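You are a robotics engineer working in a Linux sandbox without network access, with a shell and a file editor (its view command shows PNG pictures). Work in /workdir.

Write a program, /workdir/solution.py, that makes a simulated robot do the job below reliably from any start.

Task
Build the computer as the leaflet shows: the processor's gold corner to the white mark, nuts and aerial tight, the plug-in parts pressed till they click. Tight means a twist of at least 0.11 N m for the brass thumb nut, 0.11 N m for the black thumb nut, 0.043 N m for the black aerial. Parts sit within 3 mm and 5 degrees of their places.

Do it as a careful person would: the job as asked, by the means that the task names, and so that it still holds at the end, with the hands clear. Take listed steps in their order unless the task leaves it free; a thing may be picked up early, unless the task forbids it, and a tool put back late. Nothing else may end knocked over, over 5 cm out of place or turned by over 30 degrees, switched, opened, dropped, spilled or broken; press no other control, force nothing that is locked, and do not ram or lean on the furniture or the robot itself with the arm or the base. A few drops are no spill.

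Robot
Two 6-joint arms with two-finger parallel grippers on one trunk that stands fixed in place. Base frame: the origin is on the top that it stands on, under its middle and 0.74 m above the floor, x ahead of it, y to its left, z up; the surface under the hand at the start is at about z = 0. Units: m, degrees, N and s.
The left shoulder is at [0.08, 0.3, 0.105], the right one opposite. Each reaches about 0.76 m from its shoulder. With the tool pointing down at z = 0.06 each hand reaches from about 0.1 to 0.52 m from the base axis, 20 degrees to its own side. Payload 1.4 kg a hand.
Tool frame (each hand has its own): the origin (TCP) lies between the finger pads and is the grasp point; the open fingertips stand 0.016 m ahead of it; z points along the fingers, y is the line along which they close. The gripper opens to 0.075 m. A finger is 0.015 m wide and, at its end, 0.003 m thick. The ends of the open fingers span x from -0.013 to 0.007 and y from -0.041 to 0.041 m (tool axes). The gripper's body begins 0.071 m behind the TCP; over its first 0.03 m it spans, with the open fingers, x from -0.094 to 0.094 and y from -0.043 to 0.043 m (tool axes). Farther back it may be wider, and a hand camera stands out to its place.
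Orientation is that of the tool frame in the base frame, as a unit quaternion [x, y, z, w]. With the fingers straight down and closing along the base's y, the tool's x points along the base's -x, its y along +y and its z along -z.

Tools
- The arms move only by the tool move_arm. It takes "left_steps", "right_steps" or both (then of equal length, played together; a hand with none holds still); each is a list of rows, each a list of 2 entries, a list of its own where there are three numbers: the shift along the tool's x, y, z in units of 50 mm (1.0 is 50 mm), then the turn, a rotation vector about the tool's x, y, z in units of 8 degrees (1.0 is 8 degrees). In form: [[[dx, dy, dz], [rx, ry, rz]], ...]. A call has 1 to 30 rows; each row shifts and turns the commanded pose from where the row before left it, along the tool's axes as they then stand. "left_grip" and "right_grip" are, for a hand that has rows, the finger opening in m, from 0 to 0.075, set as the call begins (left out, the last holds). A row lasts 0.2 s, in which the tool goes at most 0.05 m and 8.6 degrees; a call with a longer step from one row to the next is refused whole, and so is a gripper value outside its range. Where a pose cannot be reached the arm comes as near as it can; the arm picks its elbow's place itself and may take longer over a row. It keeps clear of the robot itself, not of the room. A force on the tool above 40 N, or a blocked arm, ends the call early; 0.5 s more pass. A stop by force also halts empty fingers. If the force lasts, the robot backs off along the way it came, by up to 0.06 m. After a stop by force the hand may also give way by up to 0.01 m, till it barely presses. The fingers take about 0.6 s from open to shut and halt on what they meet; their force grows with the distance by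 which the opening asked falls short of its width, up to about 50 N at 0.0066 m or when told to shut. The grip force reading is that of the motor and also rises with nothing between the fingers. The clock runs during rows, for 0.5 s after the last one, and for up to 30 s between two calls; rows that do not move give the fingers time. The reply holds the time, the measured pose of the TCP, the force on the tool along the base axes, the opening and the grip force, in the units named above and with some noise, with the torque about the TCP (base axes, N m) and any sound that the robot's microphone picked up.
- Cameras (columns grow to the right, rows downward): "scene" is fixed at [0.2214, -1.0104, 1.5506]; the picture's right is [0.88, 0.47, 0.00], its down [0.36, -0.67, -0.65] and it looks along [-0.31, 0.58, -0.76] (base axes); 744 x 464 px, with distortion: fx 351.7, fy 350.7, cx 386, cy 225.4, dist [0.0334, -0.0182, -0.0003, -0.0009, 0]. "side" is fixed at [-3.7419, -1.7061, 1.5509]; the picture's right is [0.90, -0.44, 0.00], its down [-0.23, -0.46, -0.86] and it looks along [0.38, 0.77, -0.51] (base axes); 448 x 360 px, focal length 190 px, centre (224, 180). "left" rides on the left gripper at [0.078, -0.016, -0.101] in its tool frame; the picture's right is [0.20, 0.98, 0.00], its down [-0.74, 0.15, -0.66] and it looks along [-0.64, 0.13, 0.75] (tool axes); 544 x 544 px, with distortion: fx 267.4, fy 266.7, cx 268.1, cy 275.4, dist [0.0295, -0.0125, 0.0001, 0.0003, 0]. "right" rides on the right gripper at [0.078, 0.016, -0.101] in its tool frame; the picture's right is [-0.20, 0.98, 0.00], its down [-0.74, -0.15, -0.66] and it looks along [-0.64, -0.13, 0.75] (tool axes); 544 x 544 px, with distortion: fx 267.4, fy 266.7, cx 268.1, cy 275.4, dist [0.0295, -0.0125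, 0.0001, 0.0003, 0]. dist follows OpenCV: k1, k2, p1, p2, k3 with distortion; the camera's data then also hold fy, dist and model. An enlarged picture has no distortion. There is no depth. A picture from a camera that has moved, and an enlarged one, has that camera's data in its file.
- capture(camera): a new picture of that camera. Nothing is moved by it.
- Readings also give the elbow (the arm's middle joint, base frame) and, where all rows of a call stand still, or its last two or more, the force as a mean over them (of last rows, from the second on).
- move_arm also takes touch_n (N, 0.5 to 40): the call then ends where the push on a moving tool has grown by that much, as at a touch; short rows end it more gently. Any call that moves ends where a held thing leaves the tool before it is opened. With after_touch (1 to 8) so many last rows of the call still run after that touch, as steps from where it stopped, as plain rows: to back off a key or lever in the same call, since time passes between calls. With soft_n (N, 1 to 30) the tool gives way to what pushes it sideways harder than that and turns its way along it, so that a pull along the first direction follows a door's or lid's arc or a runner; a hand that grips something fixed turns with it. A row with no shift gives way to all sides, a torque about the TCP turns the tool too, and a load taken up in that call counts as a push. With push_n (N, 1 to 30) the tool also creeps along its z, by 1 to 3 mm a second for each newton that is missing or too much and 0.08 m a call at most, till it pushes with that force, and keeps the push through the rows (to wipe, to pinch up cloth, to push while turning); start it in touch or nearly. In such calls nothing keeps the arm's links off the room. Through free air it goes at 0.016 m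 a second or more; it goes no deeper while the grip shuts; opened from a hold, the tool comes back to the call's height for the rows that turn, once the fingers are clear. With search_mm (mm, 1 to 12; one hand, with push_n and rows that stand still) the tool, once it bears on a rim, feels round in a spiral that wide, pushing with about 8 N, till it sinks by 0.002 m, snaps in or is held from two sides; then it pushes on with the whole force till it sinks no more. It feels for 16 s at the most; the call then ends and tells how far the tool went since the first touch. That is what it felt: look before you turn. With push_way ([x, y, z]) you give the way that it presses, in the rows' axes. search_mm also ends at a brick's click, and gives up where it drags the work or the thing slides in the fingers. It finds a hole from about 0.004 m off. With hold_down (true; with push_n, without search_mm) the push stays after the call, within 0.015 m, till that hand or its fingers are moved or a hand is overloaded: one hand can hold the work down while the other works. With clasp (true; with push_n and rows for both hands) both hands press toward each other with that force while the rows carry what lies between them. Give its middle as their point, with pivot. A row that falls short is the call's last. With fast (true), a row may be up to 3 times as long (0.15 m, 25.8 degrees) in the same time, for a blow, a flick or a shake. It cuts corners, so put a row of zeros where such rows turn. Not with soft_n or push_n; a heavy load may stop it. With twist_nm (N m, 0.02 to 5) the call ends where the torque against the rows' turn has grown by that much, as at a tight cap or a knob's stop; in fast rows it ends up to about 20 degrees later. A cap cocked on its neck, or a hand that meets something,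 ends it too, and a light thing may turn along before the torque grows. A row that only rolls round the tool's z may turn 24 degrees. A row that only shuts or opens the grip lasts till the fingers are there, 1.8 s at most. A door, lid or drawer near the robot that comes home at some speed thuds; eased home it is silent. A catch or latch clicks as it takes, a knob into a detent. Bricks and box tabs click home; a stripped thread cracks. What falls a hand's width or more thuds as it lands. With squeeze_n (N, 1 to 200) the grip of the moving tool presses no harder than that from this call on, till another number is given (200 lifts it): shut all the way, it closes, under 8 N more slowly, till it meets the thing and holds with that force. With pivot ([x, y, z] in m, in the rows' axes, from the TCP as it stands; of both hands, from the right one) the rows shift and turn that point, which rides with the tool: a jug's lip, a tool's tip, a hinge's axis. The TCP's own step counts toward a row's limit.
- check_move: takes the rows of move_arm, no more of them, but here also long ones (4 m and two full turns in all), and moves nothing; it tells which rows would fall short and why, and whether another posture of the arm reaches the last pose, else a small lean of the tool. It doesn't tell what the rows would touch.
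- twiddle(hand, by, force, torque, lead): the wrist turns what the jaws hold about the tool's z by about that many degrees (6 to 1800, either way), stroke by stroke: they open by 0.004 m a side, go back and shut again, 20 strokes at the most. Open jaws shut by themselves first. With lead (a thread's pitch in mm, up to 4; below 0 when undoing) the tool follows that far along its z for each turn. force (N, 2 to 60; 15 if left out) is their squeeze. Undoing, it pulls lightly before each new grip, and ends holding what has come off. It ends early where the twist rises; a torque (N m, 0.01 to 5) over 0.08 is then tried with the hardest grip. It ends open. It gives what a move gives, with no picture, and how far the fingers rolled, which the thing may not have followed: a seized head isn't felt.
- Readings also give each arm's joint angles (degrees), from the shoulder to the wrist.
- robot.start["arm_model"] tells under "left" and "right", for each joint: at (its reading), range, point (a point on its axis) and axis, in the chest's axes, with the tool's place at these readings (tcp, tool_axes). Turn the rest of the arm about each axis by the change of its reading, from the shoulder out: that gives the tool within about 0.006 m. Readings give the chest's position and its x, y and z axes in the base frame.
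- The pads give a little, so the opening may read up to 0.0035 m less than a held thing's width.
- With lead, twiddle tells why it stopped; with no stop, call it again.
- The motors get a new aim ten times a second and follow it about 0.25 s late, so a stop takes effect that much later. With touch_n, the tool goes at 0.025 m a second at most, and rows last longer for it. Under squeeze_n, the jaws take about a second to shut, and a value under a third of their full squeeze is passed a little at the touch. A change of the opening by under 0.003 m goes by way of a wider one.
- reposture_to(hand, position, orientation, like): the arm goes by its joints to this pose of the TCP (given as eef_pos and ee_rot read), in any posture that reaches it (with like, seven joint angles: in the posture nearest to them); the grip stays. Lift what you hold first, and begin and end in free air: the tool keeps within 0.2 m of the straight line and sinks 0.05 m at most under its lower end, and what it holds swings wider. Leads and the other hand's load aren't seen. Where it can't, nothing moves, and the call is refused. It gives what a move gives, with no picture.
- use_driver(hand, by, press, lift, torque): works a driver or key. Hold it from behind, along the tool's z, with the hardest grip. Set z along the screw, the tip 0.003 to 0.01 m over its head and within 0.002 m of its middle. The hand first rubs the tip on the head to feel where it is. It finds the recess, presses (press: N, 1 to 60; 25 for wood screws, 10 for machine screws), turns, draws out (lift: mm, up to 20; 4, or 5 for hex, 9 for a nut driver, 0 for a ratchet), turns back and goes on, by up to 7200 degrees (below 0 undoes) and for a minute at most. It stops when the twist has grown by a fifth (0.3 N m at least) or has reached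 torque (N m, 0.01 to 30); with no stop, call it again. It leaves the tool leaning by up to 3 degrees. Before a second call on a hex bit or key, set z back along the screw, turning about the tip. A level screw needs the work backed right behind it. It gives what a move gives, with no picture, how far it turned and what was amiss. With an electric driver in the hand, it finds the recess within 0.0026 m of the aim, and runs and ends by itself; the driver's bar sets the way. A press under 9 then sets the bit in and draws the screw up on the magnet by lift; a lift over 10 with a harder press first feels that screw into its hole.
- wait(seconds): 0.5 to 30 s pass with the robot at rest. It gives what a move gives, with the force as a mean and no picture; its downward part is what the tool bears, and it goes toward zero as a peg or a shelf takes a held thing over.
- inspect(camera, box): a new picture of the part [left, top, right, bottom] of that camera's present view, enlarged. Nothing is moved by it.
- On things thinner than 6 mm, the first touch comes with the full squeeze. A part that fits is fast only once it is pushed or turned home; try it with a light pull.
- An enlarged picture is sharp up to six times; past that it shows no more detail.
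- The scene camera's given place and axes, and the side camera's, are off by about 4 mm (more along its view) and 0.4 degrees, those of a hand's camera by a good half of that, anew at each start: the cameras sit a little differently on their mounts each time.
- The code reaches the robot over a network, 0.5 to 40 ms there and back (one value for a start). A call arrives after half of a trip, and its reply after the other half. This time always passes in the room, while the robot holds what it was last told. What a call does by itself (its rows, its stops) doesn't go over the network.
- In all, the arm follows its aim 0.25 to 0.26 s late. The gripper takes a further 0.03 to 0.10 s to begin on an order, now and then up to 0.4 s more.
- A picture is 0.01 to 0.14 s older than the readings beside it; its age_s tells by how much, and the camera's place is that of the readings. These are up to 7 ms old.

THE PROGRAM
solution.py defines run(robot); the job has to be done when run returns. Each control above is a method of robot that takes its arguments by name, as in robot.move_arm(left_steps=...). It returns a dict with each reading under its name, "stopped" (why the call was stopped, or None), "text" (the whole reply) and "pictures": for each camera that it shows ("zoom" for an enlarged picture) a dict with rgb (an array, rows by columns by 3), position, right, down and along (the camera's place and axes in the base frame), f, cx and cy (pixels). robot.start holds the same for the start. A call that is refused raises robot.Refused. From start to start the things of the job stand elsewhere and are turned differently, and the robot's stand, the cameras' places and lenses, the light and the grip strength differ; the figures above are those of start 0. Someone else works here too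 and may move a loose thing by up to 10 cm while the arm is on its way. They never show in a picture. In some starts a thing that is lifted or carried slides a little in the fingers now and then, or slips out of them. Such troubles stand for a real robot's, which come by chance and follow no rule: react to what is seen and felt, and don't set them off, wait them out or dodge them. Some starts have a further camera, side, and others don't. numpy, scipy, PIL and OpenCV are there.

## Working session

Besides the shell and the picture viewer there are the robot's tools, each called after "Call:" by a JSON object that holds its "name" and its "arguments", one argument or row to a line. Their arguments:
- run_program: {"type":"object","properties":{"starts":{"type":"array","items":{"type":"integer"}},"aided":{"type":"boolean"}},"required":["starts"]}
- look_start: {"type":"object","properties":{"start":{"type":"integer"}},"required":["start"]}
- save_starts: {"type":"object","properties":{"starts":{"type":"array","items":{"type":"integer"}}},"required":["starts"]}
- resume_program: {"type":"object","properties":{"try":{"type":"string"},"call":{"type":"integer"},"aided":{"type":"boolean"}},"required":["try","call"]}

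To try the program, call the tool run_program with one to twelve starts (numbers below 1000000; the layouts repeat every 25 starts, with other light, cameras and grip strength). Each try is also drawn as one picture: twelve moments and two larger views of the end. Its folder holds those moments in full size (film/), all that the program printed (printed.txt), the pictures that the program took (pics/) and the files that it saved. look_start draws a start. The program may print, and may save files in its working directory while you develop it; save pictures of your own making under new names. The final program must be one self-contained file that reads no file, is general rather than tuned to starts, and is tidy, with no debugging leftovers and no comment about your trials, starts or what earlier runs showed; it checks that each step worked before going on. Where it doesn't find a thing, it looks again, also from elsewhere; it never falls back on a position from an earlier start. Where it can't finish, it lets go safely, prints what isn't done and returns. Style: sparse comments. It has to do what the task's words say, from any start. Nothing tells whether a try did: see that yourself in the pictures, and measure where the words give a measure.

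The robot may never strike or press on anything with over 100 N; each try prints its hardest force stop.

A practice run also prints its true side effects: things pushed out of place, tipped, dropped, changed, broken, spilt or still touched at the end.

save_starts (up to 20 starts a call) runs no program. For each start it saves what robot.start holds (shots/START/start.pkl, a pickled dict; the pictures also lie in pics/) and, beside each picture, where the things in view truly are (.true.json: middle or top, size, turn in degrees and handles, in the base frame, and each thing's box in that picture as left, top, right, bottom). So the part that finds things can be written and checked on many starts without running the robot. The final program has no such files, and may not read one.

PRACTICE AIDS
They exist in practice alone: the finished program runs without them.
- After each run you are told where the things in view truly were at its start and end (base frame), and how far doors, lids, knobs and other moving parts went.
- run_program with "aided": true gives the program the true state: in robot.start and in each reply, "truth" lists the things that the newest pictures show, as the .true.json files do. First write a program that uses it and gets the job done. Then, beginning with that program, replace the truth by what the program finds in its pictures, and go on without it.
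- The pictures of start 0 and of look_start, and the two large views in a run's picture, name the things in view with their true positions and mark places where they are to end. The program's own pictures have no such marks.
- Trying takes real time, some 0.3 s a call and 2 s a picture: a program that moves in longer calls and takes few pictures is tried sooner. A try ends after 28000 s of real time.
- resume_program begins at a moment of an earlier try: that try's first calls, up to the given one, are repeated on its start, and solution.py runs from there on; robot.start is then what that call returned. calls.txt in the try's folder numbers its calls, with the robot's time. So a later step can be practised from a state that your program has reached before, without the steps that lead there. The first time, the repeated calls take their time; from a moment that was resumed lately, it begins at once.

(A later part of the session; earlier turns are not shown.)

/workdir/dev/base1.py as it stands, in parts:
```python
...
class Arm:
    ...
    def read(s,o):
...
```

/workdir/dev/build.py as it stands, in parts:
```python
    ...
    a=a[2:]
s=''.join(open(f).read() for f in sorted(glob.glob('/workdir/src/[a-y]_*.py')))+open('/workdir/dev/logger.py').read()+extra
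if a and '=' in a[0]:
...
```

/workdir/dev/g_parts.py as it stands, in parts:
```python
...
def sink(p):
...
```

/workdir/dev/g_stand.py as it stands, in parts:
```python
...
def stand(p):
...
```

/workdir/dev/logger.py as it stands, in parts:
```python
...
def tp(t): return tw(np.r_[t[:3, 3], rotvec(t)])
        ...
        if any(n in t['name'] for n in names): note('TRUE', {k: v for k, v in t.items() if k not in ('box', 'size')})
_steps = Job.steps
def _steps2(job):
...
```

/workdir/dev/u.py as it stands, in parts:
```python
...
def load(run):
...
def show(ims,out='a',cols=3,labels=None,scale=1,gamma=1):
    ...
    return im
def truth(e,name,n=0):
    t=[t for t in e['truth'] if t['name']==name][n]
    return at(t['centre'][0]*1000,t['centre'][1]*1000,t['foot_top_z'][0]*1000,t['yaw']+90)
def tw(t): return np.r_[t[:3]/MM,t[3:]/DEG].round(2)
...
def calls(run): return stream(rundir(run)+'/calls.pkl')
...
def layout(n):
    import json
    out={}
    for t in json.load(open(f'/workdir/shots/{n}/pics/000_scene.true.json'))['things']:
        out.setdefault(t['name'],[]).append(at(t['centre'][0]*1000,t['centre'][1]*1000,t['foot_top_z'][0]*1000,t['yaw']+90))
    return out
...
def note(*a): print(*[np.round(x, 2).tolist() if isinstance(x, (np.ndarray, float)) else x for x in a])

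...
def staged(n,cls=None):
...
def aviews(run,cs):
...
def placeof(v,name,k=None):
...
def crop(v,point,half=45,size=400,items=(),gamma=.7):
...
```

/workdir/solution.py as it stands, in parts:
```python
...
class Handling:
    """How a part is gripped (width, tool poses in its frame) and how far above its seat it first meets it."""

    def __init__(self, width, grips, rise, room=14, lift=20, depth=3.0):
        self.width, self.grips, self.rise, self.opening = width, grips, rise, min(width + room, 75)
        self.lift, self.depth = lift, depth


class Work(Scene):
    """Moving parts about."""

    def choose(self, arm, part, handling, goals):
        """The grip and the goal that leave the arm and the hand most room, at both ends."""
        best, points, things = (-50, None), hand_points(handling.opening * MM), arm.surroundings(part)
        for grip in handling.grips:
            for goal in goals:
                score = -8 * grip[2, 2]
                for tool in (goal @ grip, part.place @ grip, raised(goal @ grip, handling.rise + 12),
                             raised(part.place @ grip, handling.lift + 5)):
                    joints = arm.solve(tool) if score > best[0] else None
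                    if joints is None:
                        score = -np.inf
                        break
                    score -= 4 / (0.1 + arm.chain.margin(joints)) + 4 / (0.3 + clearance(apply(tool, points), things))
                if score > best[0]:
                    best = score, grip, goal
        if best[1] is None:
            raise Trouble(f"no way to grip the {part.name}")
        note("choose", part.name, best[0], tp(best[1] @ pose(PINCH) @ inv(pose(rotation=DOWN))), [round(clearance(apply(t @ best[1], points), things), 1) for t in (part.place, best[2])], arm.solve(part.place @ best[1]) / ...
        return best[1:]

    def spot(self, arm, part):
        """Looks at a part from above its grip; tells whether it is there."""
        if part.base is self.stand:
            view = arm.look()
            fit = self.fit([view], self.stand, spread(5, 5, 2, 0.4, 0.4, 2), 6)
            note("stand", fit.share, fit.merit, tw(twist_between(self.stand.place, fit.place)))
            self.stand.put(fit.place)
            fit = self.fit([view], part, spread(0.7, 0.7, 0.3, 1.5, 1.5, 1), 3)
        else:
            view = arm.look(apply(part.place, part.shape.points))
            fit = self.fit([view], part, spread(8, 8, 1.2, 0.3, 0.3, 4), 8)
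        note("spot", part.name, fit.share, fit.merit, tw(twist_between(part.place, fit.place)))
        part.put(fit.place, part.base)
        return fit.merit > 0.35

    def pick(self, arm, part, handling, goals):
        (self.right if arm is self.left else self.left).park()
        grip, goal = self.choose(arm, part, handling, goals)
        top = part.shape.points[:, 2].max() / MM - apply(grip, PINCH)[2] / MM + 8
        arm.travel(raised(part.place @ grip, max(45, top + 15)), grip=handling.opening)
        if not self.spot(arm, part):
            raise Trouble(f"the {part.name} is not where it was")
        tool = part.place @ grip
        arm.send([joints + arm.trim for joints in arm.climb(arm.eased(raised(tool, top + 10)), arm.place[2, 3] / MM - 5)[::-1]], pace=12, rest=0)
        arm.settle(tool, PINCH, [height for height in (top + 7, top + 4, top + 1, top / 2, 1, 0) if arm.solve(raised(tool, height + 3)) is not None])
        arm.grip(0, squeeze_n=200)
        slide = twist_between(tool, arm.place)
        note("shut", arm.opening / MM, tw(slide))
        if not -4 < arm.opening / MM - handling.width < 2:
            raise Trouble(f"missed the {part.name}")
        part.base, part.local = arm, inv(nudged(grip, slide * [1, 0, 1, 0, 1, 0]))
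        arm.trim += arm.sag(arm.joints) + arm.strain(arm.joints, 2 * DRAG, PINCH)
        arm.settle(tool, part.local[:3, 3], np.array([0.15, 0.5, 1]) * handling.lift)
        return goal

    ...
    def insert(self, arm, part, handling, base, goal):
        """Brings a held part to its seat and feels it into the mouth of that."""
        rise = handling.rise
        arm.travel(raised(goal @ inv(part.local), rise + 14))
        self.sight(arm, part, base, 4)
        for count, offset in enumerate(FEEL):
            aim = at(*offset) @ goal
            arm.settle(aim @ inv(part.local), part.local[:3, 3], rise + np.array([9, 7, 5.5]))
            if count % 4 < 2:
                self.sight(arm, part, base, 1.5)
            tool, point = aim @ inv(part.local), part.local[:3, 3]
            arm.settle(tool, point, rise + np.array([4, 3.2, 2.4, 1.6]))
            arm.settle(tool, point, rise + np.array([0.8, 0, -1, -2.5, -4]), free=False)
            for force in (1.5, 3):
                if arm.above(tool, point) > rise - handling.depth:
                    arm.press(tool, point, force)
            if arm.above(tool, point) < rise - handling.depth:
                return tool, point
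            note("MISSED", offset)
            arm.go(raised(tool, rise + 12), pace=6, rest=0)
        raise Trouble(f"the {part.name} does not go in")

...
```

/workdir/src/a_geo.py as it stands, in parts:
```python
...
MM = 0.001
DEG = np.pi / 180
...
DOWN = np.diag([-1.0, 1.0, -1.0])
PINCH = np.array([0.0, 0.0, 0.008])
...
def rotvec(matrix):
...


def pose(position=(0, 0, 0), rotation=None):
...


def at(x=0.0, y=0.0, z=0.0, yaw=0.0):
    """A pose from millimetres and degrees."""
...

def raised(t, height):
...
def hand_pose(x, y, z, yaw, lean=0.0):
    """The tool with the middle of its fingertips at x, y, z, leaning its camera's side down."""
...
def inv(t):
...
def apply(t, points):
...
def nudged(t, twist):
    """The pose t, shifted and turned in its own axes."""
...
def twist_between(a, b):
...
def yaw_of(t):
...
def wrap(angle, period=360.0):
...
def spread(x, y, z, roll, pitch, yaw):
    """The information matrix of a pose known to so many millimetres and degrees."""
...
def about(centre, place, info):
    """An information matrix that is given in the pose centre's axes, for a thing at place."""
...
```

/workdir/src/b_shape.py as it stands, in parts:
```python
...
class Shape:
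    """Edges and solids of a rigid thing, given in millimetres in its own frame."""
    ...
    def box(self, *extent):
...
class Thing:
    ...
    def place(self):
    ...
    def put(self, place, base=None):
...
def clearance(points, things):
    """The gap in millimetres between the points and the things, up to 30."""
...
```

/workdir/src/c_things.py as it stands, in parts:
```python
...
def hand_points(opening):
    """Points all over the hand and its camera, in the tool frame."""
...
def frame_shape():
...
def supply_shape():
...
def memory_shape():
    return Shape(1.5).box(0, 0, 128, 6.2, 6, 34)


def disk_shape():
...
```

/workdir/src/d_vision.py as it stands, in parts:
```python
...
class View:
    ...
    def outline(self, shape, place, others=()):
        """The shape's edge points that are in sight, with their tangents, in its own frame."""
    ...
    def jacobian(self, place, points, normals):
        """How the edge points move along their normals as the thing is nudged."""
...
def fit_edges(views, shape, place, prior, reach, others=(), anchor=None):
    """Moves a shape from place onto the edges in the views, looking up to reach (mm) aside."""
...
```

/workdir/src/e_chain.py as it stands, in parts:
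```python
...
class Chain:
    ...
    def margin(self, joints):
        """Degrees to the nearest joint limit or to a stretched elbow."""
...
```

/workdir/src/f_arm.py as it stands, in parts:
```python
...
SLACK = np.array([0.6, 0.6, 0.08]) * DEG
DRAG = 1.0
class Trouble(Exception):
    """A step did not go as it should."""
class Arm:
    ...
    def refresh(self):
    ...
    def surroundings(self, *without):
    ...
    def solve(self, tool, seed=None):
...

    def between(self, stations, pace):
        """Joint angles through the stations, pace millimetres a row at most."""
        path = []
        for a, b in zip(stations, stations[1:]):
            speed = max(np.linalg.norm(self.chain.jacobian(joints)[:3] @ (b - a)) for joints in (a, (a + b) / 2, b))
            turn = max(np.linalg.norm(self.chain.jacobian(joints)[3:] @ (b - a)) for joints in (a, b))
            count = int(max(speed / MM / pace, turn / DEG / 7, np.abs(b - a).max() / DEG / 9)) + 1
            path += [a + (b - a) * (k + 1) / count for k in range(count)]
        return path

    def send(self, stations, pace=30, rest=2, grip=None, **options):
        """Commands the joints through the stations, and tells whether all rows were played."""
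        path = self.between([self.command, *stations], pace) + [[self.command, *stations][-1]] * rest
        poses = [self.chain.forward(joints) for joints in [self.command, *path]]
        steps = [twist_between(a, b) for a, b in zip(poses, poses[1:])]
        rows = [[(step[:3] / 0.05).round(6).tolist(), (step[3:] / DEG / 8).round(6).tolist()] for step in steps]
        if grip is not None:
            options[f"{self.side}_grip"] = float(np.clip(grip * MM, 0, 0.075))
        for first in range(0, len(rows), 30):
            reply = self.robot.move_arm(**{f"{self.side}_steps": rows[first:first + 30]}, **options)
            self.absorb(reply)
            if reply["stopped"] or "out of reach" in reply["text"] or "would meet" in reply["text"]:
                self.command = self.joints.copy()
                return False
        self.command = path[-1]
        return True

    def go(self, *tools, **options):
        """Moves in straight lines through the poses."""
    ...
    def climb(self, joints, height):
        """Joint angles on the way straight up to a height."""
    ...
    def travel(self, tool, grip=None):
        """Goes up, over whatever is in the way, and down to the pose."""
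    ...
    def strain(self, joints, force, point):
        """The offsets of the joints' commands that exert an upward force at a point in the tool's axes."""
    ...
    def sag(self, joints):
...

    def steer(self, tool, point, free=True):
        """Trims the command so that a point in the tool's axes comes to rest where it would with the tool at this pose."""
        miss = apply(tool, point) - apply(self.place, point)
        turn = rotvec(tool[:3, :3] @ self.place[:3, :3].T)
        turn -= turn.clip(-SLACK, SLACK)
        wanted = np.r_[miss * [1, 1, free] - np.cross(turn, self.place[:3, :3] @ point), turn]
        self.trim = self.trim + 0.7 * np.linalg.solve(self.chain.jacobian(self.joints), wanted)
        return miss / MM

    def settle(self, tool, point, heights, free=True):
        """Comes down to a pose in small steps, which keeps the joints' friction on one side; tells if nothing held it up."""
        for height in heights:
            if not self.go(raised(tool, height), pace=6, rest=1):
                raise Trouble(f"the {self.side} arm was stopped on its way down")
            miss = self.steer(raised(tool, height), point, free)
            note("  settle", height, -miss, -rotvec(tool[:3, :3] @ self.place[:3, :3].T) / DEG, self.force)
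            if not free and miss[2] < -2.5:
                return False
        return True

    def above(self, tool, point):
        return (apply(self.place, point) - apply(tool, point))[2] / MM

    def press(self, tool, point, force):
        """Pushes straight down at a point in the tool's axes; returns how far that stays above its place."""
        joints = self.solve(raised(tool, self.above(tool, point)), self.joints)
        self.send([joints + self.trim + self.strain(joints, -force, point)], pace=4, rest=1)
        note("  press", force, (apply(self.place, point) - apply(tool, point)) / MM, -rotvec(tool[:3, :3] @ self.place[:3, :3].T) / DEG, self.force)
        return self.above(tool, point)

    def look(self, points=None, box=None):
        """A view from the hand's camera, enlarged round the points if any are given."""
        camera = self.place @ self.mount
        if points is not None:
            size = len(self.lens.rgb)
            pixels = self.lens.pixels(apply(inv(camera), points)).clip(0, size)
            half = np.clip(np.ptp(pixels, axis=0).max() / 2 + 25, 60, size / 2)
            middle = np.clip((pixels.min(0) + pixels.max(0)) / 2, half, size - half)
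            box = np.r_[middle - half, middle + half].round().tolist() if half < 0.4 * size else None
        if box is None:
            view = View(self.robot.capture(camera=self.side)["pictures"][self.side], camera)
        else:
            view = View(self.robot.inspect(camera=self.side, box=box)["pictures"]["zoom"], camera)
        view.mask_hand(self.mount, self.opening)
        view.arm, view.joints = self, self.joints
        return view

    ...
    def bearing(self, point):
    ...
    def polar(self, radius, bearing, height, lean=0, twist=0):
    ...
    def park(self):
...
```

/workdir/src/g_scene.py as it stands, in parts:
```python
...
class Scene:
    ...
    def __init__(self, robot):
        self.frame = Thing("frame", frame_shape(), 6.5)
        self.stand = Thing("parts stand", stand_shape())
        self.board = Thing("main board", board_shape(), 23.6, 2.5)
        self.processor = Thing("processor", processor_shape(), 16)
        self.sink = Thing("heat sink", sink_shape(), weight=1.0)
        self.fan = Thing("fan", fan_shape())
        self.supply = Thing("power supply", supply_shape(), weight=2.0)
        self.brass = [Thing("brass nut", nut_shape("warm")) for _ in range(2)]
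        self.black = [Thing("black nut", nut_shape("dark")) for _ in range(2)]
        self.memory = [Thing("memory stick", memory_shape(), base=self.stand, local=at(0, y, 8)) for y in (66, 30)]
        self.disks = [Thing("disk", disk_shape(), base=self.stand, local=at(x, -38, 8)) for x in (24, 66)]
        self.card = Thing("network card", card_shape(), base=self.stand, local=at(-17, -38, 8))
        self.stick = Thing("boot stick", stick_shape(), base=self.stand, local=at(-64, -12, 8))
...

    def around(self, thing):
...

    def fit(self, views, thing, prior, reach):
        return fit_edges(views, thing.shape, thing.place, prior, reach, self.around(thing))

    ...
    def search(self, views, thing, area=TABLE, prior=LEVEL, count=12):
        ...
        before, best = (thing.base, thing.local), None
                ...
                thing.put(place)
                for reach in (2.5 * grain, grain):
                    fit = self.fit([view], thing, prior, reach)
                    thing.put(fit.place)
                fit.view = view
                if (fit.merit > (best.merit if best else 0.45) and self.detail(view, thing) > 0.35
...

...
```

```bash
cd /workdir && ./py <<'E'
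ims=[]
for v in aviews('016_start3',[167,180,184,205,209]):
    P=placeof(v,'boot stick'); print(v.call,tp(P),[(t['centre'],t['yaw'],t['tilt'],t['foot_top_z']) for t in v.truth if 'boot' in t['name']])
    if v.call!=180: ims.append(crop(v,apply(P,np.array([0,0,20])*MM),75,400,[(SHAPES['boot stick'],P)]))
for v in aviews('016_start3',[123,136,140,160,164]):
    P=placeof(v,'network card'); print(v.call,tp(P),[(t['centre'],t['yaw'],t['tilt'],t['foot_top_z']) for t in v.truth if 'card' in t['name']])
    if v.call!=136: ims.append(crop(v,apply(P,np.array([0,-20,25])*MM),110,400,[(SHAPES['network card'],P)]))
show(ims,cols=4)
for v in aviews('016_start0',[93,106,110,123,127]):
    P=placeof(v,'processor'); print(v.call,tp(P),[(t['centre'],t['yaw'],t['tilt'],t['foot_top_z']) for t in v.truth if 'proc' in t['name']])
for n,name,kw,o in calls('016_start5')[143:222]:
    if name=='move_arm':
        z=Rotation.from_quat(o['right_ee_rot']).as_matrix()[:,2]
        if 'twist_nm' in kw: print(n,round(z@o['right_ft_torque'],3),o['right_opening'],o['right_finger_force'],end=' | ')
        elif len(kw['right_steps'])>12: print(n,round(z@o['right_ft_torque'],3))
E
```

```text
167 [ 356.05 -310.11    6.77   -0.12   -2.01    7.41] [([0.356, -0.309, 0.034], -83.0, 0, [0.008, 0.06])]
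180 [417.8   82.66  57.33   0.22  -1.     0.5 ] [([0.421, 0.082, 0.084], -90.0, 4, [0.058, 0.11])]
184 [417.32  86.75  56.08  -0.31   0.14   0.34] [([0.422, 0.087, 0.083], -90.0, 5, [0.056, 0.109])]
205 [419.52  85.    43.26   0.74  -1.04   0.58] [([0.425, 0.085, 0.069], -89.0, 5, [0.043, 0.096])]
209 [418.52  84.98  44.13   0.72  -0.32  -0.17] [([0.424, 0.085, 0.069], -89.0, 5, [0.043, 0.096])]
123 [ 407.23 -328.02    6.75    1.37   -2.37    8.32] [([0.399, -0.328, 0.039], -83.0, 3, [0.007, 0.07])]
136 [270.81  59.95  32.29  -0.52   0.98   0.64] [([0.267, 0.062, 0.066], -90.0, 2, [0.034, 0.098])]
140 [273.18  61.59  34.25   0.12   0.01   0.54] [([0.269, 0.063, 0.068], -90.0, 1, [0.037, 0.1])]
160 [271.94  60.38  16.02   0.46   0.1    0.98] [([0.267, 0.062, 0.051], -90.0, 0, [0.02, 0.082])]
164 [272.19  60.23  16.97   1.74  -0.08   0.38] [([0.267, 0.061, 0.051], -90.0, 0, [0.02, 0.082])]
93 [289.52 465.25  14.69  -0.64   0.28  69.72] [([0.291, 0.465, 0.018], -21.0, 0, [0.016, 0.02])]
106 [358.4   83.45  42.86   0.79  -3.12  -1.52] [([0.353, 0.084, 0.047], -91.0, 1, [0.044, 0.049])]
110 [354.7   81.13  33.22   0.89  -0.13  -0.77] [([0.349, 0.082, 0.037], -90.0, 2, [0.034, 0.04])]
123 [354.1   81.68  24.73   0.85   0.18  -0.4 ] [([0.348, 0.082, 0.029], -90.0, 3, [0.026, 0.032])]
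127 [354.77  81.78  22.99   0.73  -3.23  -0.6 ] [([0.349, 0.082, 0.027], -90.0, 0, [0.025, 0.029])]
145 -0.026 0.0188 13.8 | 147 0.036
151 -0.093 0.0196 13.8 | 153 0.037
156 -0.03 0.0202 7.9 | 158 0.075
162 0.006 0.0204 14.8 | 164 -0.043
167 -0.009 0.0202 14.3 | 169 0.031
173 -0.024 0.02 14.1 | 175 0.026
178 -0.011 0.0192 12.1 | 180 0.023
184 -0.02 0.0192 13.2 | 186 0.026
189 -0.028 0.0192 11.7 | 191 0.095
195 -0.045 0.0192 11.5 | 197 0.071
200 0.026 0.0192 13.0 | 202 -0.008
205 -0.078 0.0186 53.2 | 207 0.045
210 -0.036 0.0198 53.6 | 212 0.036
215 -0.115 0.0186 53.0 | 217 0.044
220 -0.11 0.0196 52.6 | 
```

View /workdir/tmp/a.png

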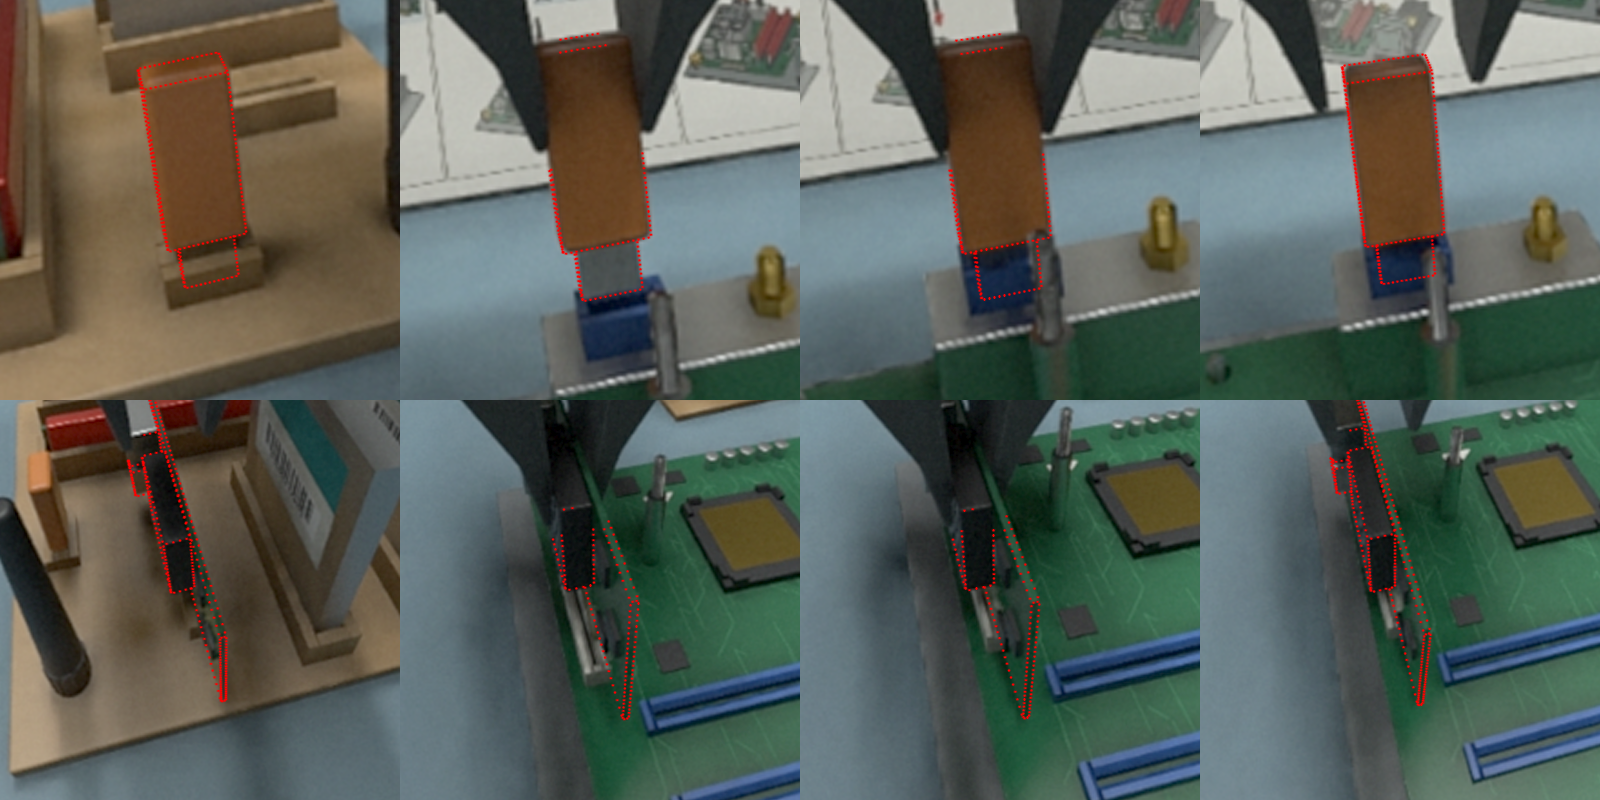

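```bash
cd /workdir && python - <<'E'
p='src/f_arm.py'; s=open(p).read()
a=s.index('    def steer(self'); b=s.index('    def look(self')
s=s[:a]+'''    def steer(self, tool, point, free=True):
        """Trims the command so that a point in the tool's axes comes to rest where it would with the tool at this pose."""
        miss = apply(tool, point) - apply(self.place, point)
        turn = rotvec(tool[:3, :3] @ self.place[:3, :3].T)
        turn = (turn - turn.clip(-SLACK, SLACK)) * [free, free, 1]
        wanted = np.r_[miss.clip(-4 * MM, 4 * MM) * [1, 1, 0.8 * free] - np.cross(turn, self.place[:3, :3] @ point), turn]
        self.trim = (self.trim + 0.7 * np.linalg.solve(self.chain.jacobian(self.joints), wanted)).clip(-5 * DEG, 5 * DEG)
        return miss / MM

    def settle(self, tool, point, heights, free=True):
        """Comes down to a pose in small steps, which keeps the joints' friction on one side; returns the last miss."""
        for height in heights:
            if not self.go(raised(tool, height), pace=6, rest=1):
                raise Trouble(f"the {self.side} arm was stopped on its way down")
            miss = self.steer(raised(tool, height), point, free)
            note("  settle", height, -miss, -rotvec(tool[:3, :3] @ self.place[:3, :3].T) / DEG, self.force)
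            if not free and miss[2] < -2:
                break
        return miss

    def arrive(self, tool, point, tolerance):
        for _ in range(8):
            miss = self.settle(tool, point, [0])
            if np.abs(miss).max() < tolerance:
                return True
            if miss[2] > tolerance:
                self.go(raised(tool, 7), pace=6, rest=0)
        return False

    def above(self, tool, point):
        return (apply(self.place, point) - apply(tool, point))[2] / MM

    def press(self, tool, point, force):
        """Pushes straight down at a point in the tool's axes; returns how far that stays above its place."""
        joints = self.solve(raised(tool, self.above(tool, point)), self.joints)
        self.send([joints + self.trim + self.strain(joints, -force, point)], pace=4, rest=1)
        note("  press", force, (apply(self.place, point) - apply(tool, point)) / MM, -rotvec(tool[:3, :3] @ self.place[:3, :3].T) / DEG, self.force)
        return self.above(tool, point)

'''+s[b:]
s=s.replace('''    def between(self, stations, pace):
        """Joint angles through the stations, pace millimetres a row at most."""''','''    def between(self, stations, pace, swing=7):
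        """Joint angles through the stations, at most pace millimetres and swing degrees a row."""''')
s=s.replace("turn / DEG / 7, np.abs(b - a).max() / DEG / 9)","turn / DEG / swing, np.abs(b - a).max() / DEG / (1.3 * swing))")
s=s.replace("self.between([self.command, *stations], pace) +","self.between([self.command, *stations], pace, 21 if options.get(\"fast\") else 7)\n        path +=").replace("path += [[self","path += [[self")
s=s.replace("1.3 * swing))) + 1","1.3 * swing))) + 1")
open(p,'w').write(s)

p='src/g_scene.py'; s=open(p).read()
s=s.replace('frame_shape(), 6.5)','frame_shape(), 8)').replace("supply_shape(), weight=2.0","supply_shape(), weight=3.5").replace('disk_shape(), base','disk_shape(), weight=1.0, base')
s=s.replace('''    def fit(self, views, thing, prior, reach):
        return fit_edges(views, thing.shape, thing.place, prior, reach, self.around(thing))''','''    def fit(self, views, thing, prior, reach, anchor=None):
        return fit_edges(views, thing.shape, thing.place, prior, reach, self.around(thing), anchor)''')
s=s.replace('''                for reach in (2.5 * grain, grain):
                    fit = self.fit([view], thing, prior, reach)
                    thing.put(fit.place)
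''','''                fit = self.fit([view], thing, prior, 4 * grain)
                thing.put(fit.place)
''')
open(p,'w').write(s)
p='src/c_things.py'; s=open(p).read()
s=s.replace("return Shape(1.5).box(0, 0, 128, 6.2, 6, 34)","return Shape(1.5).box(0, 0, 128, 6.2, 6, 34).box(0, 0, 133.3, 1.4, 0, 31)")
open(p,'w').write(s)
E
cat > src/h_work.py <<'E'


# ---------------------------------------------------------------- picking and placing

def ring(radius, count):
    return [(radius * np.cos(angle), radius * np.sin(angle)) for angle in np.arange(count) * 2 * np.pi / count]


class Handling:
    """How a part is gripped (width, tool poses in its frame) and how far above its seat it first meets it."""

    def __init__(self, width, grips, rise, room=14, lift=20, depth=3.0, tolerance=1.8):
        self.width, self.grips, self.rise, self.opening = width, grips, rise, min(width + room, 75)
        self.lift, self.depth, self.tolerance = lift, depth, tolerance


class Work(Scene):
    """Moving parts about."""

    def choose(self, arm, part, handling, goals):
        """The grip and the goal that leave the arm and the hand most room, at both ends."""
        best, points, things = (-50, None), hand_points(handling.opening * MM), arm.surroundings(part)

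        def cost(tool, lift):
            margins = [-1 if joints is None else arm.chain.margin(joints) for joints in map(arm.solve, (tool, raised(tool, lift)))]
            if min(margins) < 0:
                return np.inf
            return 6 / (0.1 + min(margins)) + 6 / (0.3 + min(clearance(apply(raised(tool, up), points), things) for up in (0, lift)))

        for grip in handling.grips:
            start = -8 * grip[2, 2] - cost(part.place @ grip, handling.lift + 5)
            for goal in goals:
                score = start - cost(goal @ grip, handling.rise + 12) if start > best[0] else start
                if score > best[0]:
                    best = score, grip, goal
        if best[1] is None:
            raise Trouble(f"no way to grip the {part.name}")
        note("choose", part.name, best[0], tp(best[1] @ pose(PINCH) @ inv(pose(rotation=DOWN))), [round(clearance(apply(t @ best[1], points), things), 1) for t in (part.place, best[2])], (arm.solve(part.place @ best[1]) / DEG).round(), (arm.solve(best[2] @ best[1]) / DEG).round())
        return best[1:]

    def spot(self, arm, part):
        """Looks at a part from above its grip; tells whether it is there."""
        views = [arm.look(apply(part.place, part.shape.points))]
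        if part.base is self.stand:
            views.append(arm.look())
            fit = self.fit(views[1:], self.stand, spread(5, 5, 2, 0.4, 0.4, 2), 8)
            note("stand", fit.share, fit.merit, tw(twist_between(self.stand.place, fit.place)))
            self.stand.put(fit.place)
            fit = self.fit(views, part, spread(0.5, 0.5, 0.05, 0.05, 0.05, 0.5), 3)
        else:
            part.put(at(*part.place[:2, 3] / MM, part.height, yaw_of(part.place)))
            fit = self.fit(views, part, spread(8, 8, 1.2, 0.1, 0.1, 4), 12)
        note("spot", part.name, fit.share, fit.merit, tw(twist_between(part.place, fit.place)))
        part.put(fit.place, part.base)
        return fit.merit > 0.35

    def pick(self, arm, part, handling, goals):
        (self.right if arm is self.left else self.left).park()
        grip, goal = self.choose(arm, part, handling, goals)
        top = part.shape.points[:, 2].max() / MM - apply(grip, PINCH)[2] / MM + 8
        arm.travel(raised(part.place @ grip, max(40, top + 15)), grip=handling.opening)
        if not self.spot(arm, part):
            raise Trouble(f"the {part.name} is not where it was")
        tool = part.place @ grip
        heights = [height for height in (top + 7, *np.linspace(top + 3, 2, int(top / 12) + 2)) if arm.solve(raised(tool, height + 3)) is not None]
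        arm.send([joints + arm.trim for joints in arm.climb(arm.solve(raised(tool, heights[0] + 3)), arm.place[2, 3] / MM - 5)[::-1]], pace=12, rest=0)
        arm.settle(tool, PINCH, heights)
        arm.arrive(tool, PINCH, handling.tolerance)
        arm.grip(0, squeeze_n=200)
        slide = twist_between(tool, arm.place)
        note("shut", arm.opening / MM, tw(slide))
        if not -4 < arm.opening / MM - handling.width < 2:
            raise Trouble(f"missed the {part.name}")
        part.base, part.local = arm, inv(nudged(grip, slide * [1, 0, 1, 0, 1, 0]))
        arm.grasp = part.local
        arm.trim += arm.sag(arm.joints) + arm.strain(arm.joints, 2 * DRAG, PINCH)
        arm.settle(tool, part.local[:3, 3], np.array([0.25, 1]) * handling.lift)
        return goal

    def align(self, arm, views, base):
        """Corrects the hand's pose by where the views show base."""
        fit = self.fit(views[:1], base, about(arm.place, base.place, spread(3, 3, 2, 0.3, 0.3, 1)), 8, arm.shift @ base.place)
        before = arm.place
        if fit.merit > 0.45:
            arm.shift = base.place @ inv(fit.place) @ arm.shift
            arm.refresh()
            for view in views:
                view.camera = arm.place @ arm.mount
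        note("base", fit.share, fit.merit, tw(twist_between(before, arm.place)))
        return fit.merit > 0.45

    def sight(self, arm, part, base, closely=True):
        """Finds out where the hand is above base, and how it holds the part."""
        views = [arm.look()]
        if closely and part is not self.board:
            views.append(arm.look(apply(part.place, views[0].outline(part.shape, part.place)[0])))
        self.align(arm, views, base)
        prior = about(arm.place @ pose(PINCH), part.place, spread(1, 0.3, 1, 0.1, 0.1, 0.3))
        held = self.fit(views, part, prior, 4, arm.place @ arm.grasp)
        note("held", held.share, held.merit, tw(twist_between(inv(part.local), inv(held.place) @ arm.place)))
        part.put(held.place, arm)

    def enter(self, arm, tool, point, handling):
        """Lowers a held part onto the mouth of its seat and slides it about there; tells whether it went in."""
        rise = handling.rise
        arm.settle(tool, point, rise + np.array([4.5, 3.5, 2.5]))
        arm.settle(tool, point, rise + np.array([1.5, 0.5, -0.5, -2, -4]), free=False)
        for offset in [(0, 0)] * 3 + ring(1.3, 7) + ring(2.2, 10):
            if arm.above(tool, point) < rise - handling.depth:
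                return True
            arm.press(at(*offset) @ tool, point, 2.5)
            arm.steer(at(*offset) @ tool, point, free=False)
        return False

    def offers(self, arm, part, handling, base, goal):
        """Yields each time that the held part has entered its seat; lifts it out again for the next time."""
        rise = handling.rise
        arm.travel(raised(goal @ inv(part.local), rise + 14))
        self.sight(arm, part, base, closely=False)
        for offset in [(0, 0)] * 2 + ring(1.2, 5):
            arm.settle(goal @ inv(part.local), part.local[:3, 3], rise + np.array([9, 6]))
            self.sight(arm, part, base)
            tool, point, trim = at(*offset) @ goal @ inv(part.local), part.local[:3, 3], arm.trim.copy()
            if self.enter(arm, tool, point, handling):
                yield pose((part.place[:3, 3] - apply(tool, point)) * [1, 1, 0]) @ tool, point
            note("MISSED", offset)
            arm.trim = trim
            arm.go(raised(tool, arm.above(tool, point)), raised(tool, rise + 12), pace=4, rest=0)
        raise Trouble(f"the {part.name} does not go in")

    def release(self, arm, part, handling, base):
        part.put(part.place, base)
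        arm.send([arm.joints], pace=8, rest=0)
        arm.grip(handling.opening, squeeze_n=200)
        arm.trim = arm.strain(arm.joints, DRAG, PINCH)
        arm.send([joints + arm.trim for joints in arm.climb(arm.joints, arm.place[2, 3] / MM + 40)[1:]], pace=10)

    def check(self, arm, part, base, goal):
        views = [arm.look(), arm.look(apply(part.place, part.shape.points))]
        self.align(arm, views, base)
        seen = self.fit(views, part, spread(2, 2, 1, 1, 1, 2), 4, goal)
        part.put(seen.place, base)
        note("check", part.name, seen.merit, tw(twist_between(goal, part.place)))
        truth(self, part)

    def mount(self, arm, part, handling, base, goals, snaps=False):
        goal = self.pick(arm, part, handling, goals)
        arm.heard = ""
        for tool, point in self.offers(arm, part, handling, base, goal):
            arm.settle(tool, point, np.r_[np.arange(arm.above(tool, point) - 4, 0, -4), -1], free=False)
            for force in (4, 4, 7, 10, 13, 16, 19) if snaps else (4, 4, 6):
                height = arm.press(tool, point, force)
                if "snap" in arm.heard:
                    break
            arm.press(tool, point, 0)
            if "snap" in arm.heard if snaps else height < 1.5:
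                break
        self.sight(arm, part, base)
        note("seated", tw(twist_between(goal, part.place)))
        self.release(arm, part, handling, base)
        self.check(arm, part, base, goal)
E
cat > src/i_screw.py <<'E'


# ---------------------------------------------------------------- screwing

class Screwing(Work):
    """Turning round parts onto upright studs, stroke by stroke."""

    def arc(self, arm, part, handling, grip, seat):
        """The longest run of yaws through which the hand can turn the part on its seat, clockwise."""
        points, things, runs = hand_points(handling.opening * MM), arm.surroundings(part), [[]]
        for yaw in arm.bearing(seat[:3, 3]) - yaw_of(seat) + np.arange(110, -111, -10):
            tool = seat @ at(z=3, yaw=yaw) @ grip
            joints = arm.solve(raised(tool, 6))
            if joints is not None and arm.chain.margin(joints) > 3 and clearance(apply(tool, points), things) > 3:
                runs[-1].append(yaw)
            else:
                runs.append([])
        return max(runs, key=len)

    def swing(self, arm, seat, grip, yaws, opening, **options):
        """Sets the fingers, then turns the hand about the stud; tells whether nothing stopped it."""
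        stations = [arm.command]
        for yaw in yaws:
            joints = arm.solve(seat @ at(yaw=yaw) @ grip, stations[-1])
            if joints is None:
                raise Trouble(f"the {arm.side} arm cannot turn that far")
            stations.append(joints + arm.trim)
        return arm.send(stations, rest=1, grip=opening, **options)

    def run_down(self, arm, part, handling, seat, grip, yaws, squeeze):
        """Turns a part that has been set on its stud till it resists."""
        height = (inv(seat) @ part.place)[2, 3] / MM
        part.put(part.place, self.board)
        trims = [arm.trim, arm.trim]
        for stroke in range(40):
            level = raised(seat, max(height, 2))
            now = yaws[0] + wrap(yaw_of(inv(seat) @ arm.place @ inv(grip)) - yaws[0] + 100) - 100
            arm.trim = trims[0]
            free = self.swing(arm, raised(level, -2 * (stroke < 3)), grip, np.linspace(now, yaws[-1], int((now - yaws[-1]) / 17) + 2)[1:], 0,
                              squeeze_n=squeeze, twist_nm=handling.twist, fast=True)
            miss = arm.steer(level @ at(yaw=yaws[-1]) @ grip, PINCH, free=False)
            note("stroke", stroke, free, -miss, yaw_of(inv(seat) @ arm.place @ inv(grip)) - yaws[-1], arm.opening / MM, arm.force, arm.torque @ arm.place[:3, 2])
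            if not free:
                return level
            trims[0], arm.trim = arm.trim, trims[1]
            height -= 0.7 * (now - yaws[-1]) / 360
            self.swing(arm, level, grip, yaws[-3::-2] + yaws[:1], handling.opening, squeeze_n=200, fast=True)
            miss = arm.steer(level @ at(yaw=yaws[0]) @ grip, PINCH)
            note("  back", -miss)
            if np.abs(miss).max() > 2:
                arm.arrive(level @ at(yaw=yaws[0]) @ grip, PINCH, 2)
            trims[1] = arm.trim
            if stroke % 3 == 0: arm.look(apply(part.place, part.shape.points)); truth(self, part)
        return level

    def screw(self, arm, part, handling, seat, squeeze):
        arcs = [self.arc(arm, part, handling, grip, seat) for grip in handling.grips]
        note("arcs", [(round(a[0]), round(a[-1])) if a else None for a in arcs])
        grip, yaws = max(zip(handling.grips, arcs), key=lambda pair: len(pair[1]) - 30 * pair[0][2, 2])
        handling.grips = [at(yaw=yaw) @ grip for yaw in range(0, 360, 20)]
        self.pick(arm, part, handling, [seat @ at(yaw=yaw) for yaw in range(0, 360, 40)])
        arm.grasp = part.local = part.local @ at(yaw=yaw_of(inv(part.local)))
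        for tool, point in self.offers(arm, part, handling, self.board, seat @ at(yaw=yaws[len(yaws) // 3])):
            arm.settle(tool, point, np.r_[np.arange(arm.above(tool, point) - 3, 0, -3), 0], free=False)
            if arm.press(tool, point, 2.5) < 6.5:
                break
        self.sight(arm, part, self.board)
        truth(self, part)
        while True:
            level = self.run_down(arm, part, handling, seat, grip, yaws, squeeze)
            if x_probe(self, arm, part, handling, level, grip, yaws, squeeze):
                break
        self.release(arm, part, handling, self.board)
        self.check(arm, part, self.board, seat)
E
cat > src/j_job.py <<'E'


# ---------------------------------------------------------------- the job

def grips(x, y, z, yaws, leans):
    return [hand_pose(x, y, z, yaw, lean) for lean in leans for yaw in yaws]


class Job(Screwing):
    def fit_board(self):
        handling = Handling(23.7, grips(72, 8, 14, [-90], [0]), 14, 10)
        self.mount(self.left, self.board, handling, self.frame, [self.frame.place @ at(0, 55, 11.6)])

    def fit_nut(self, part, seat):
        handling = Handling(21, grips(0, 0, 14.5, [0], (8, 14, 20, 26, 32)), 12.5, 9)
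        handling.twist = 0.15
        self.screw(self.right, part, handling, self.board.place @ seat, 15)

    def fit_processor(self):
        handling = Handling(38, grips(0, 0, 7.7, (0, 180), (0, 4)), 2.5, 10, depth=1.2, tolerance=0.8)
        self.mount(self.left, self.processor, handling, self.board, [self.board.place @ at(0, 28, 5.3)])

    def fit_sink(self):
        handling = Handling(56, grips(0, 0, 22, (0, 180), (0, 8, 16)), 16.5)
        self.mount(self.left, self.sink, handling, self.board, [self.board.place @ at(0, 28, 9.3, yaw) for yaw in (0, 180)])

    def fit_supply(self):
        handling = Handling(54.5, grips(0, 0, 34, (0, 180), (0, 8, 16)), 9.5)
        self.mount(self.right, self.supply, handling, self.frame, [self.frame.place @ at(42, -98, 1)])

    def fit_fan(self):
        handling = Handling(55.7, grips(0, 0, 10.5, (0, 90, 180, 270), (0, 8)), 9, 10)
        self.mount(self.left, self.fan, handling, self.board, [self.sink.place @ at(0, 0, 30, yaw) for yaw in (0, 90, 180, 270)])

    def fit_memory(self):
        handling = Handling(6.2, grips(0, 0, 29, [0], (8, 16, 24)) + grips(-12, 0, 29, [0], (24, 32)), 6, 10, 26, 1.5)
        for part, y in zip(self.memory, (-30, -55)):
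            self.mount(self.right, part, handling, self.board, [self.board.place @ at(3.2, y)], True)

    def fit_disks(self):
        handling = Handling(70, grips(0, 0, 70, [0], (20, 27, 34)), 22.3, lift=24)
        for part, x in zip(self.disks, (-42, -80)):
            self.mount(self.right, part, handling, self.frame, [self.frame.place @ at(x, -98, 1)], True)

    def fit_card(self):
        handling = Handling(9.7, grips(-4.05, 0, 50, [90], (10, 16, 22, 28)), 9.15, 10, 18, 2)
        self.mount(self.right, self.card, handling, self.board, [self.board.place @ at(-76, 8)], True)

    def fit_stick(self):
        handling = Handling(17, grips(0, 0, 42, [0], (30, 36, 42)), 9.3, 10, 16, 2)
        self.mount(self.right, self.stick, handling, self.board, [self.board.place @ at(72, 30, 23.5)], True)

    def fit_aerial(self):
        handling = Handling(9.4, grips(0, 0, 72, [0], (26, 32, 38, 44)), 11, 10, 16)
        handling.twist = 0.1
        self.screw(self.right, self.aerial, handling, self.board.place @ at(72, -2, 27), 15)

    def steps(self):
        return [("survey", self.survey), ("main board", self.fit_board),
                ("brass nut A", lambda: self.fit_nut(self.brass[0], at(-77, 77))),
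                ("brass nut B", lambda: self.fit_nut(self.brass[1], at(77, -77))),
                ("processor", self.fit_processor), ("heat sink", self.fit_sink),
                ("black nut C", lambda: self.fit_nut(self.black[0], at(43, 28, 39.3))),
                ("black nut D", lambda: self.fit_nut(self.black[1], at(-43, 28, 39.3))),
                ("power supply", self.fit_supply), ("fan", self.fit_fan),
                ("memory", self.fit_memory), ("disks", self.fit_disks), ("network card", self.fit_card),
                ("boot stick", self.fit_stick), ("aerial", self.fit_aerial)]


def run(robot):
    job = Job(robot)
    for name, step in job.steps():
        step()
E
sed -i 's/local=at(-17, -38, 8))/local=at(-16, -38, 8) @ pose(rotation=rot([0, -3 * DEG, 0])))/' src/g_scene.py
python - <<'E'
p='/workdir/dev/logger.py'; s=open(p).read()
a=s.index('def truth('); b=s.index('_steps = Job.steps')
s=s[:a]+'''def truth(job, part):
    c = [t for t in job.left.robot.last.get('truth') or [] if all(w in t['name'] for w in part.name.split())]
    if c:
        t = min(c, key=lambda t: np.linalg.norm(t['centre'][:2] - part.place[:2, 3]))
        note('TRUE', t['name'], np.array(t['centre']) / MM, 'yaw', t['yaw'], 'tilt', t.get('tilt'), np.array(t['foot_top_z']) / MM, {k: v for k, v in t.items() if k not in ('name', 'centre', 'yaw', 'tilt', 'foot_top_z', 'box', 'size')} or '')
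'''+s[b:]
open(p,'w').write(s)
E
cat > dev/t_choose.py <<'E'
from u import *
import time,sys
for n in map(int,sys.argv[1:]):
    job=staged(n); t=time.time()
    def mount(arm,part,handling,base,goals,click=False):
        try: g,goal=job.choose(arm,part,handling,goals); part.put(goal,base)
        except Exception as e: print(part.name,str(e)[:50]); part.put(goals[0],base)
    class Done(Exception): pass
    def pick(arm,part,handling,goals): mount(arm,part,handling,job.board,goals); raise Done
    job.mount=mount; job.pick=pick
    for name,step in job.steps()[1:]:
        try: step()
        except Done: pass
    print(time.time()-t)
E
cd dev; python t_choose.py 0 3 | grep -E "nut|arcs|aerial|^[0-9]"
```

```text
arcs [(154, -26), (144, -26), (144, -16), (144, -16), (144, -16)]
choose brass nut -19.52 [0.0, 0.0, 14.5, -1.4, -7.92, -19.97] [0.0, 6.1] [-50.0, -41.0, 153.0, 61.0, 91.0, -1.0] [62.0, 56.0, 40.0, 79.0, 94.0, 42.0]
arcs [(147, -73), (137, 17), (127, 27), (127, 27), (127, 27)]
brass nut matmul: Input operand 0 does not have enough dimen
arcs [None, None, (89, 9), (109, -11), (109, -11)]
choose black nut 5.18 [0.0, 0.0, 14.5, 13.6, -23.56, 58.93] [30.0, 5.3] [-32.0, -35.0, 151.0, 55.0, 66.0, -69.0] [51.0, 42.0, 58.0, 58.0, 102.0, 28.0]
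arcs [(117, -3), (137, -23), (137, -23), (137, -23), (137, -23)]
choose black nut 6.07 [0.0, 0.0, 14.5, 0.0, -14.0, 0.0] [30.0, 6.4] [-21.0, -9.0, 136.0, 40.0, 91.0, 1.0] [57.0, 40.0, 60.0, 67.0, 93.0, 16.0]
arcs [(74, 14), (94, -6), (104, -16), (104, -16)]
choose aerial 5.42 [0.0, 0.0, 72.0, 6.63, -37.61, 19.26] [30.0, 22.8] [-11.0, -22.0, 136.0, 33.0, 73.0, -23.0] [41.0, 28.0, 76.0, 41.0, 78.0, -15.0]
8.062663316726685
arcs [(154, -26), (144, -26), (144, -16), (144, -16), (144, -16)]
brass nut matmul: Input operand 0 does not have enough dimen
arcs [(147, -73), (137, 17), (127, 27), (127, 27), (127, 27)]
brass nut matmul: Input operand 0 does not have enough dimen
arcs [None, None, (89, 9), (109, -11), (109, -11)]
choose black nut 5.29 [0.0, 0.0, 14.5, -22.64, -19.0, -98.09] [30.0, 5.3] [-24.0, -4.0, 132.0, 39.0, 113.0, 57.0] [51.0, 42.0, 58.0, 58.0, 102.0, 28.0]
arcs [(117, -3), (137, -23), (137, -23), (137, -23), (137, -23)]
black nut matmul: Input operand 0 does not have enough dimen
arcs [(74, 14), (94, -6), (104, -16), (104, -16)]
choose aerial 5.44 [0.0, 0.0, 72.0, 6.63, -37.61, 19.26] [30.0, 22.8] [-21.0, -10.0, 126.0, 37.0, 63.0, -41.0] [41.0, 28.0, 76.0, 41.0, 78.0, -15.0]
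6.263506174087524
```

```bash
cd /workdir && python - <<'E'
p='dev/u.py'; s=open(p).read()
s=s.replace('''    for t in json.load(open(f'/workdir/shots/{n}/pics/000_scene.true.json'))['things']:
''','''    for t in {(t['name'],tuple(t['centre'])):t for f in glob.glob(f'/workdir/shots/{n}/pics/000_*.true.json') for t in json.load(open(f))['things'] if 'centre' in t and 'foot_top_z' in t}.values():
''')
open(p,'w').write(s)
E
./py <<'E'
job=staged(0); arm=job.right; pts=hand_points(.03)
print([sorted(round(np.linalg.norm(p[:2,3]-[.06,-.3])*1000) for k in ('brass thumb nut','black thumb nut') for p in layout(n).get(k,[]))[:2] for n in range(25)])
for r in (85,105,130):
    for lean in (0,8,32):
        out=[]
        for tw_ in range(-120,121,20):
            t=arm.polar(r,-50,14.5,lean,tw_); js=[arm.solve(raised(t,h)) for h in (0,25)]
            out.append('  --  ' if any(j is None for j in js) else f'{min(arm.chain.margin(j) for j in js):3.0f}/{clearance(apply(t,pts),[job.things[-1]]):2.0f}')
        print(r,lean,*out)
E
grep -h "would meet" runs/*/log.txt | cut -c1-400 | head -3
```

```text
[[87, 140], [257], [310, 340], [266], [237, 358], [273], [], [240], [317], [320], [233], [], [230], [348], [226], [], [], [225], [312], [], [], [243], [], [240, 244], [256]]
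85 0   9/ 0  12/ 0  15/ 0  17/ 0  19/ 0  20/ 0  20/ 0  20/ 0  19/ 0  18/ 0  15/ 0  13/ 0   9/ 0
85 8   7/ 0  10/ 0  14/ 0  17/ 0  19/ 0  20/ 0  21/ 0  20/ 0  19/ 0  17/ 0  14/ 0  11/ 0   7/ 0
85 32   --     --     --     6/ 0   9/ 0  14/ 0   8/ 0  15/ 0  10/ 0   7/ 0   0/ 0   --     --  
105 0  13/ 4  16/16  19/17  21/19  22/ 0  23/ 0  23/ 0  23/ 0  22/ 0  21/19  19/17  16/17  13/ 4
105 8   6/ 4  14/16  18/16  21/11  23/ 0  24/ 0  24/ 0  24/ 0  23/ 0  21/11  18/16  15/17   9/ 4
105 32   --     --     5/16  13/ 4  17/ 0  15/ 0  14/ 0  15/ 0  17/ 0  14/ 4   7/16   --     --  
130 0  16/26  20/30  22/30  24/30  25/12  26/ 0  26/ 0  26/ 0  25/12  24/30  22/30  20/30  18/26
130 8   4/26  19/30  22/30  25/30  27/12  28/ 0  28/ 0  28/ 0  27/12  25/30  22/30  19/30   7/26
130 32   --     --    11/30  20/26  18/ 8  15/ 0  14/ 0  15/ 0  18/ 8  21/26  13/30   --     --  
```

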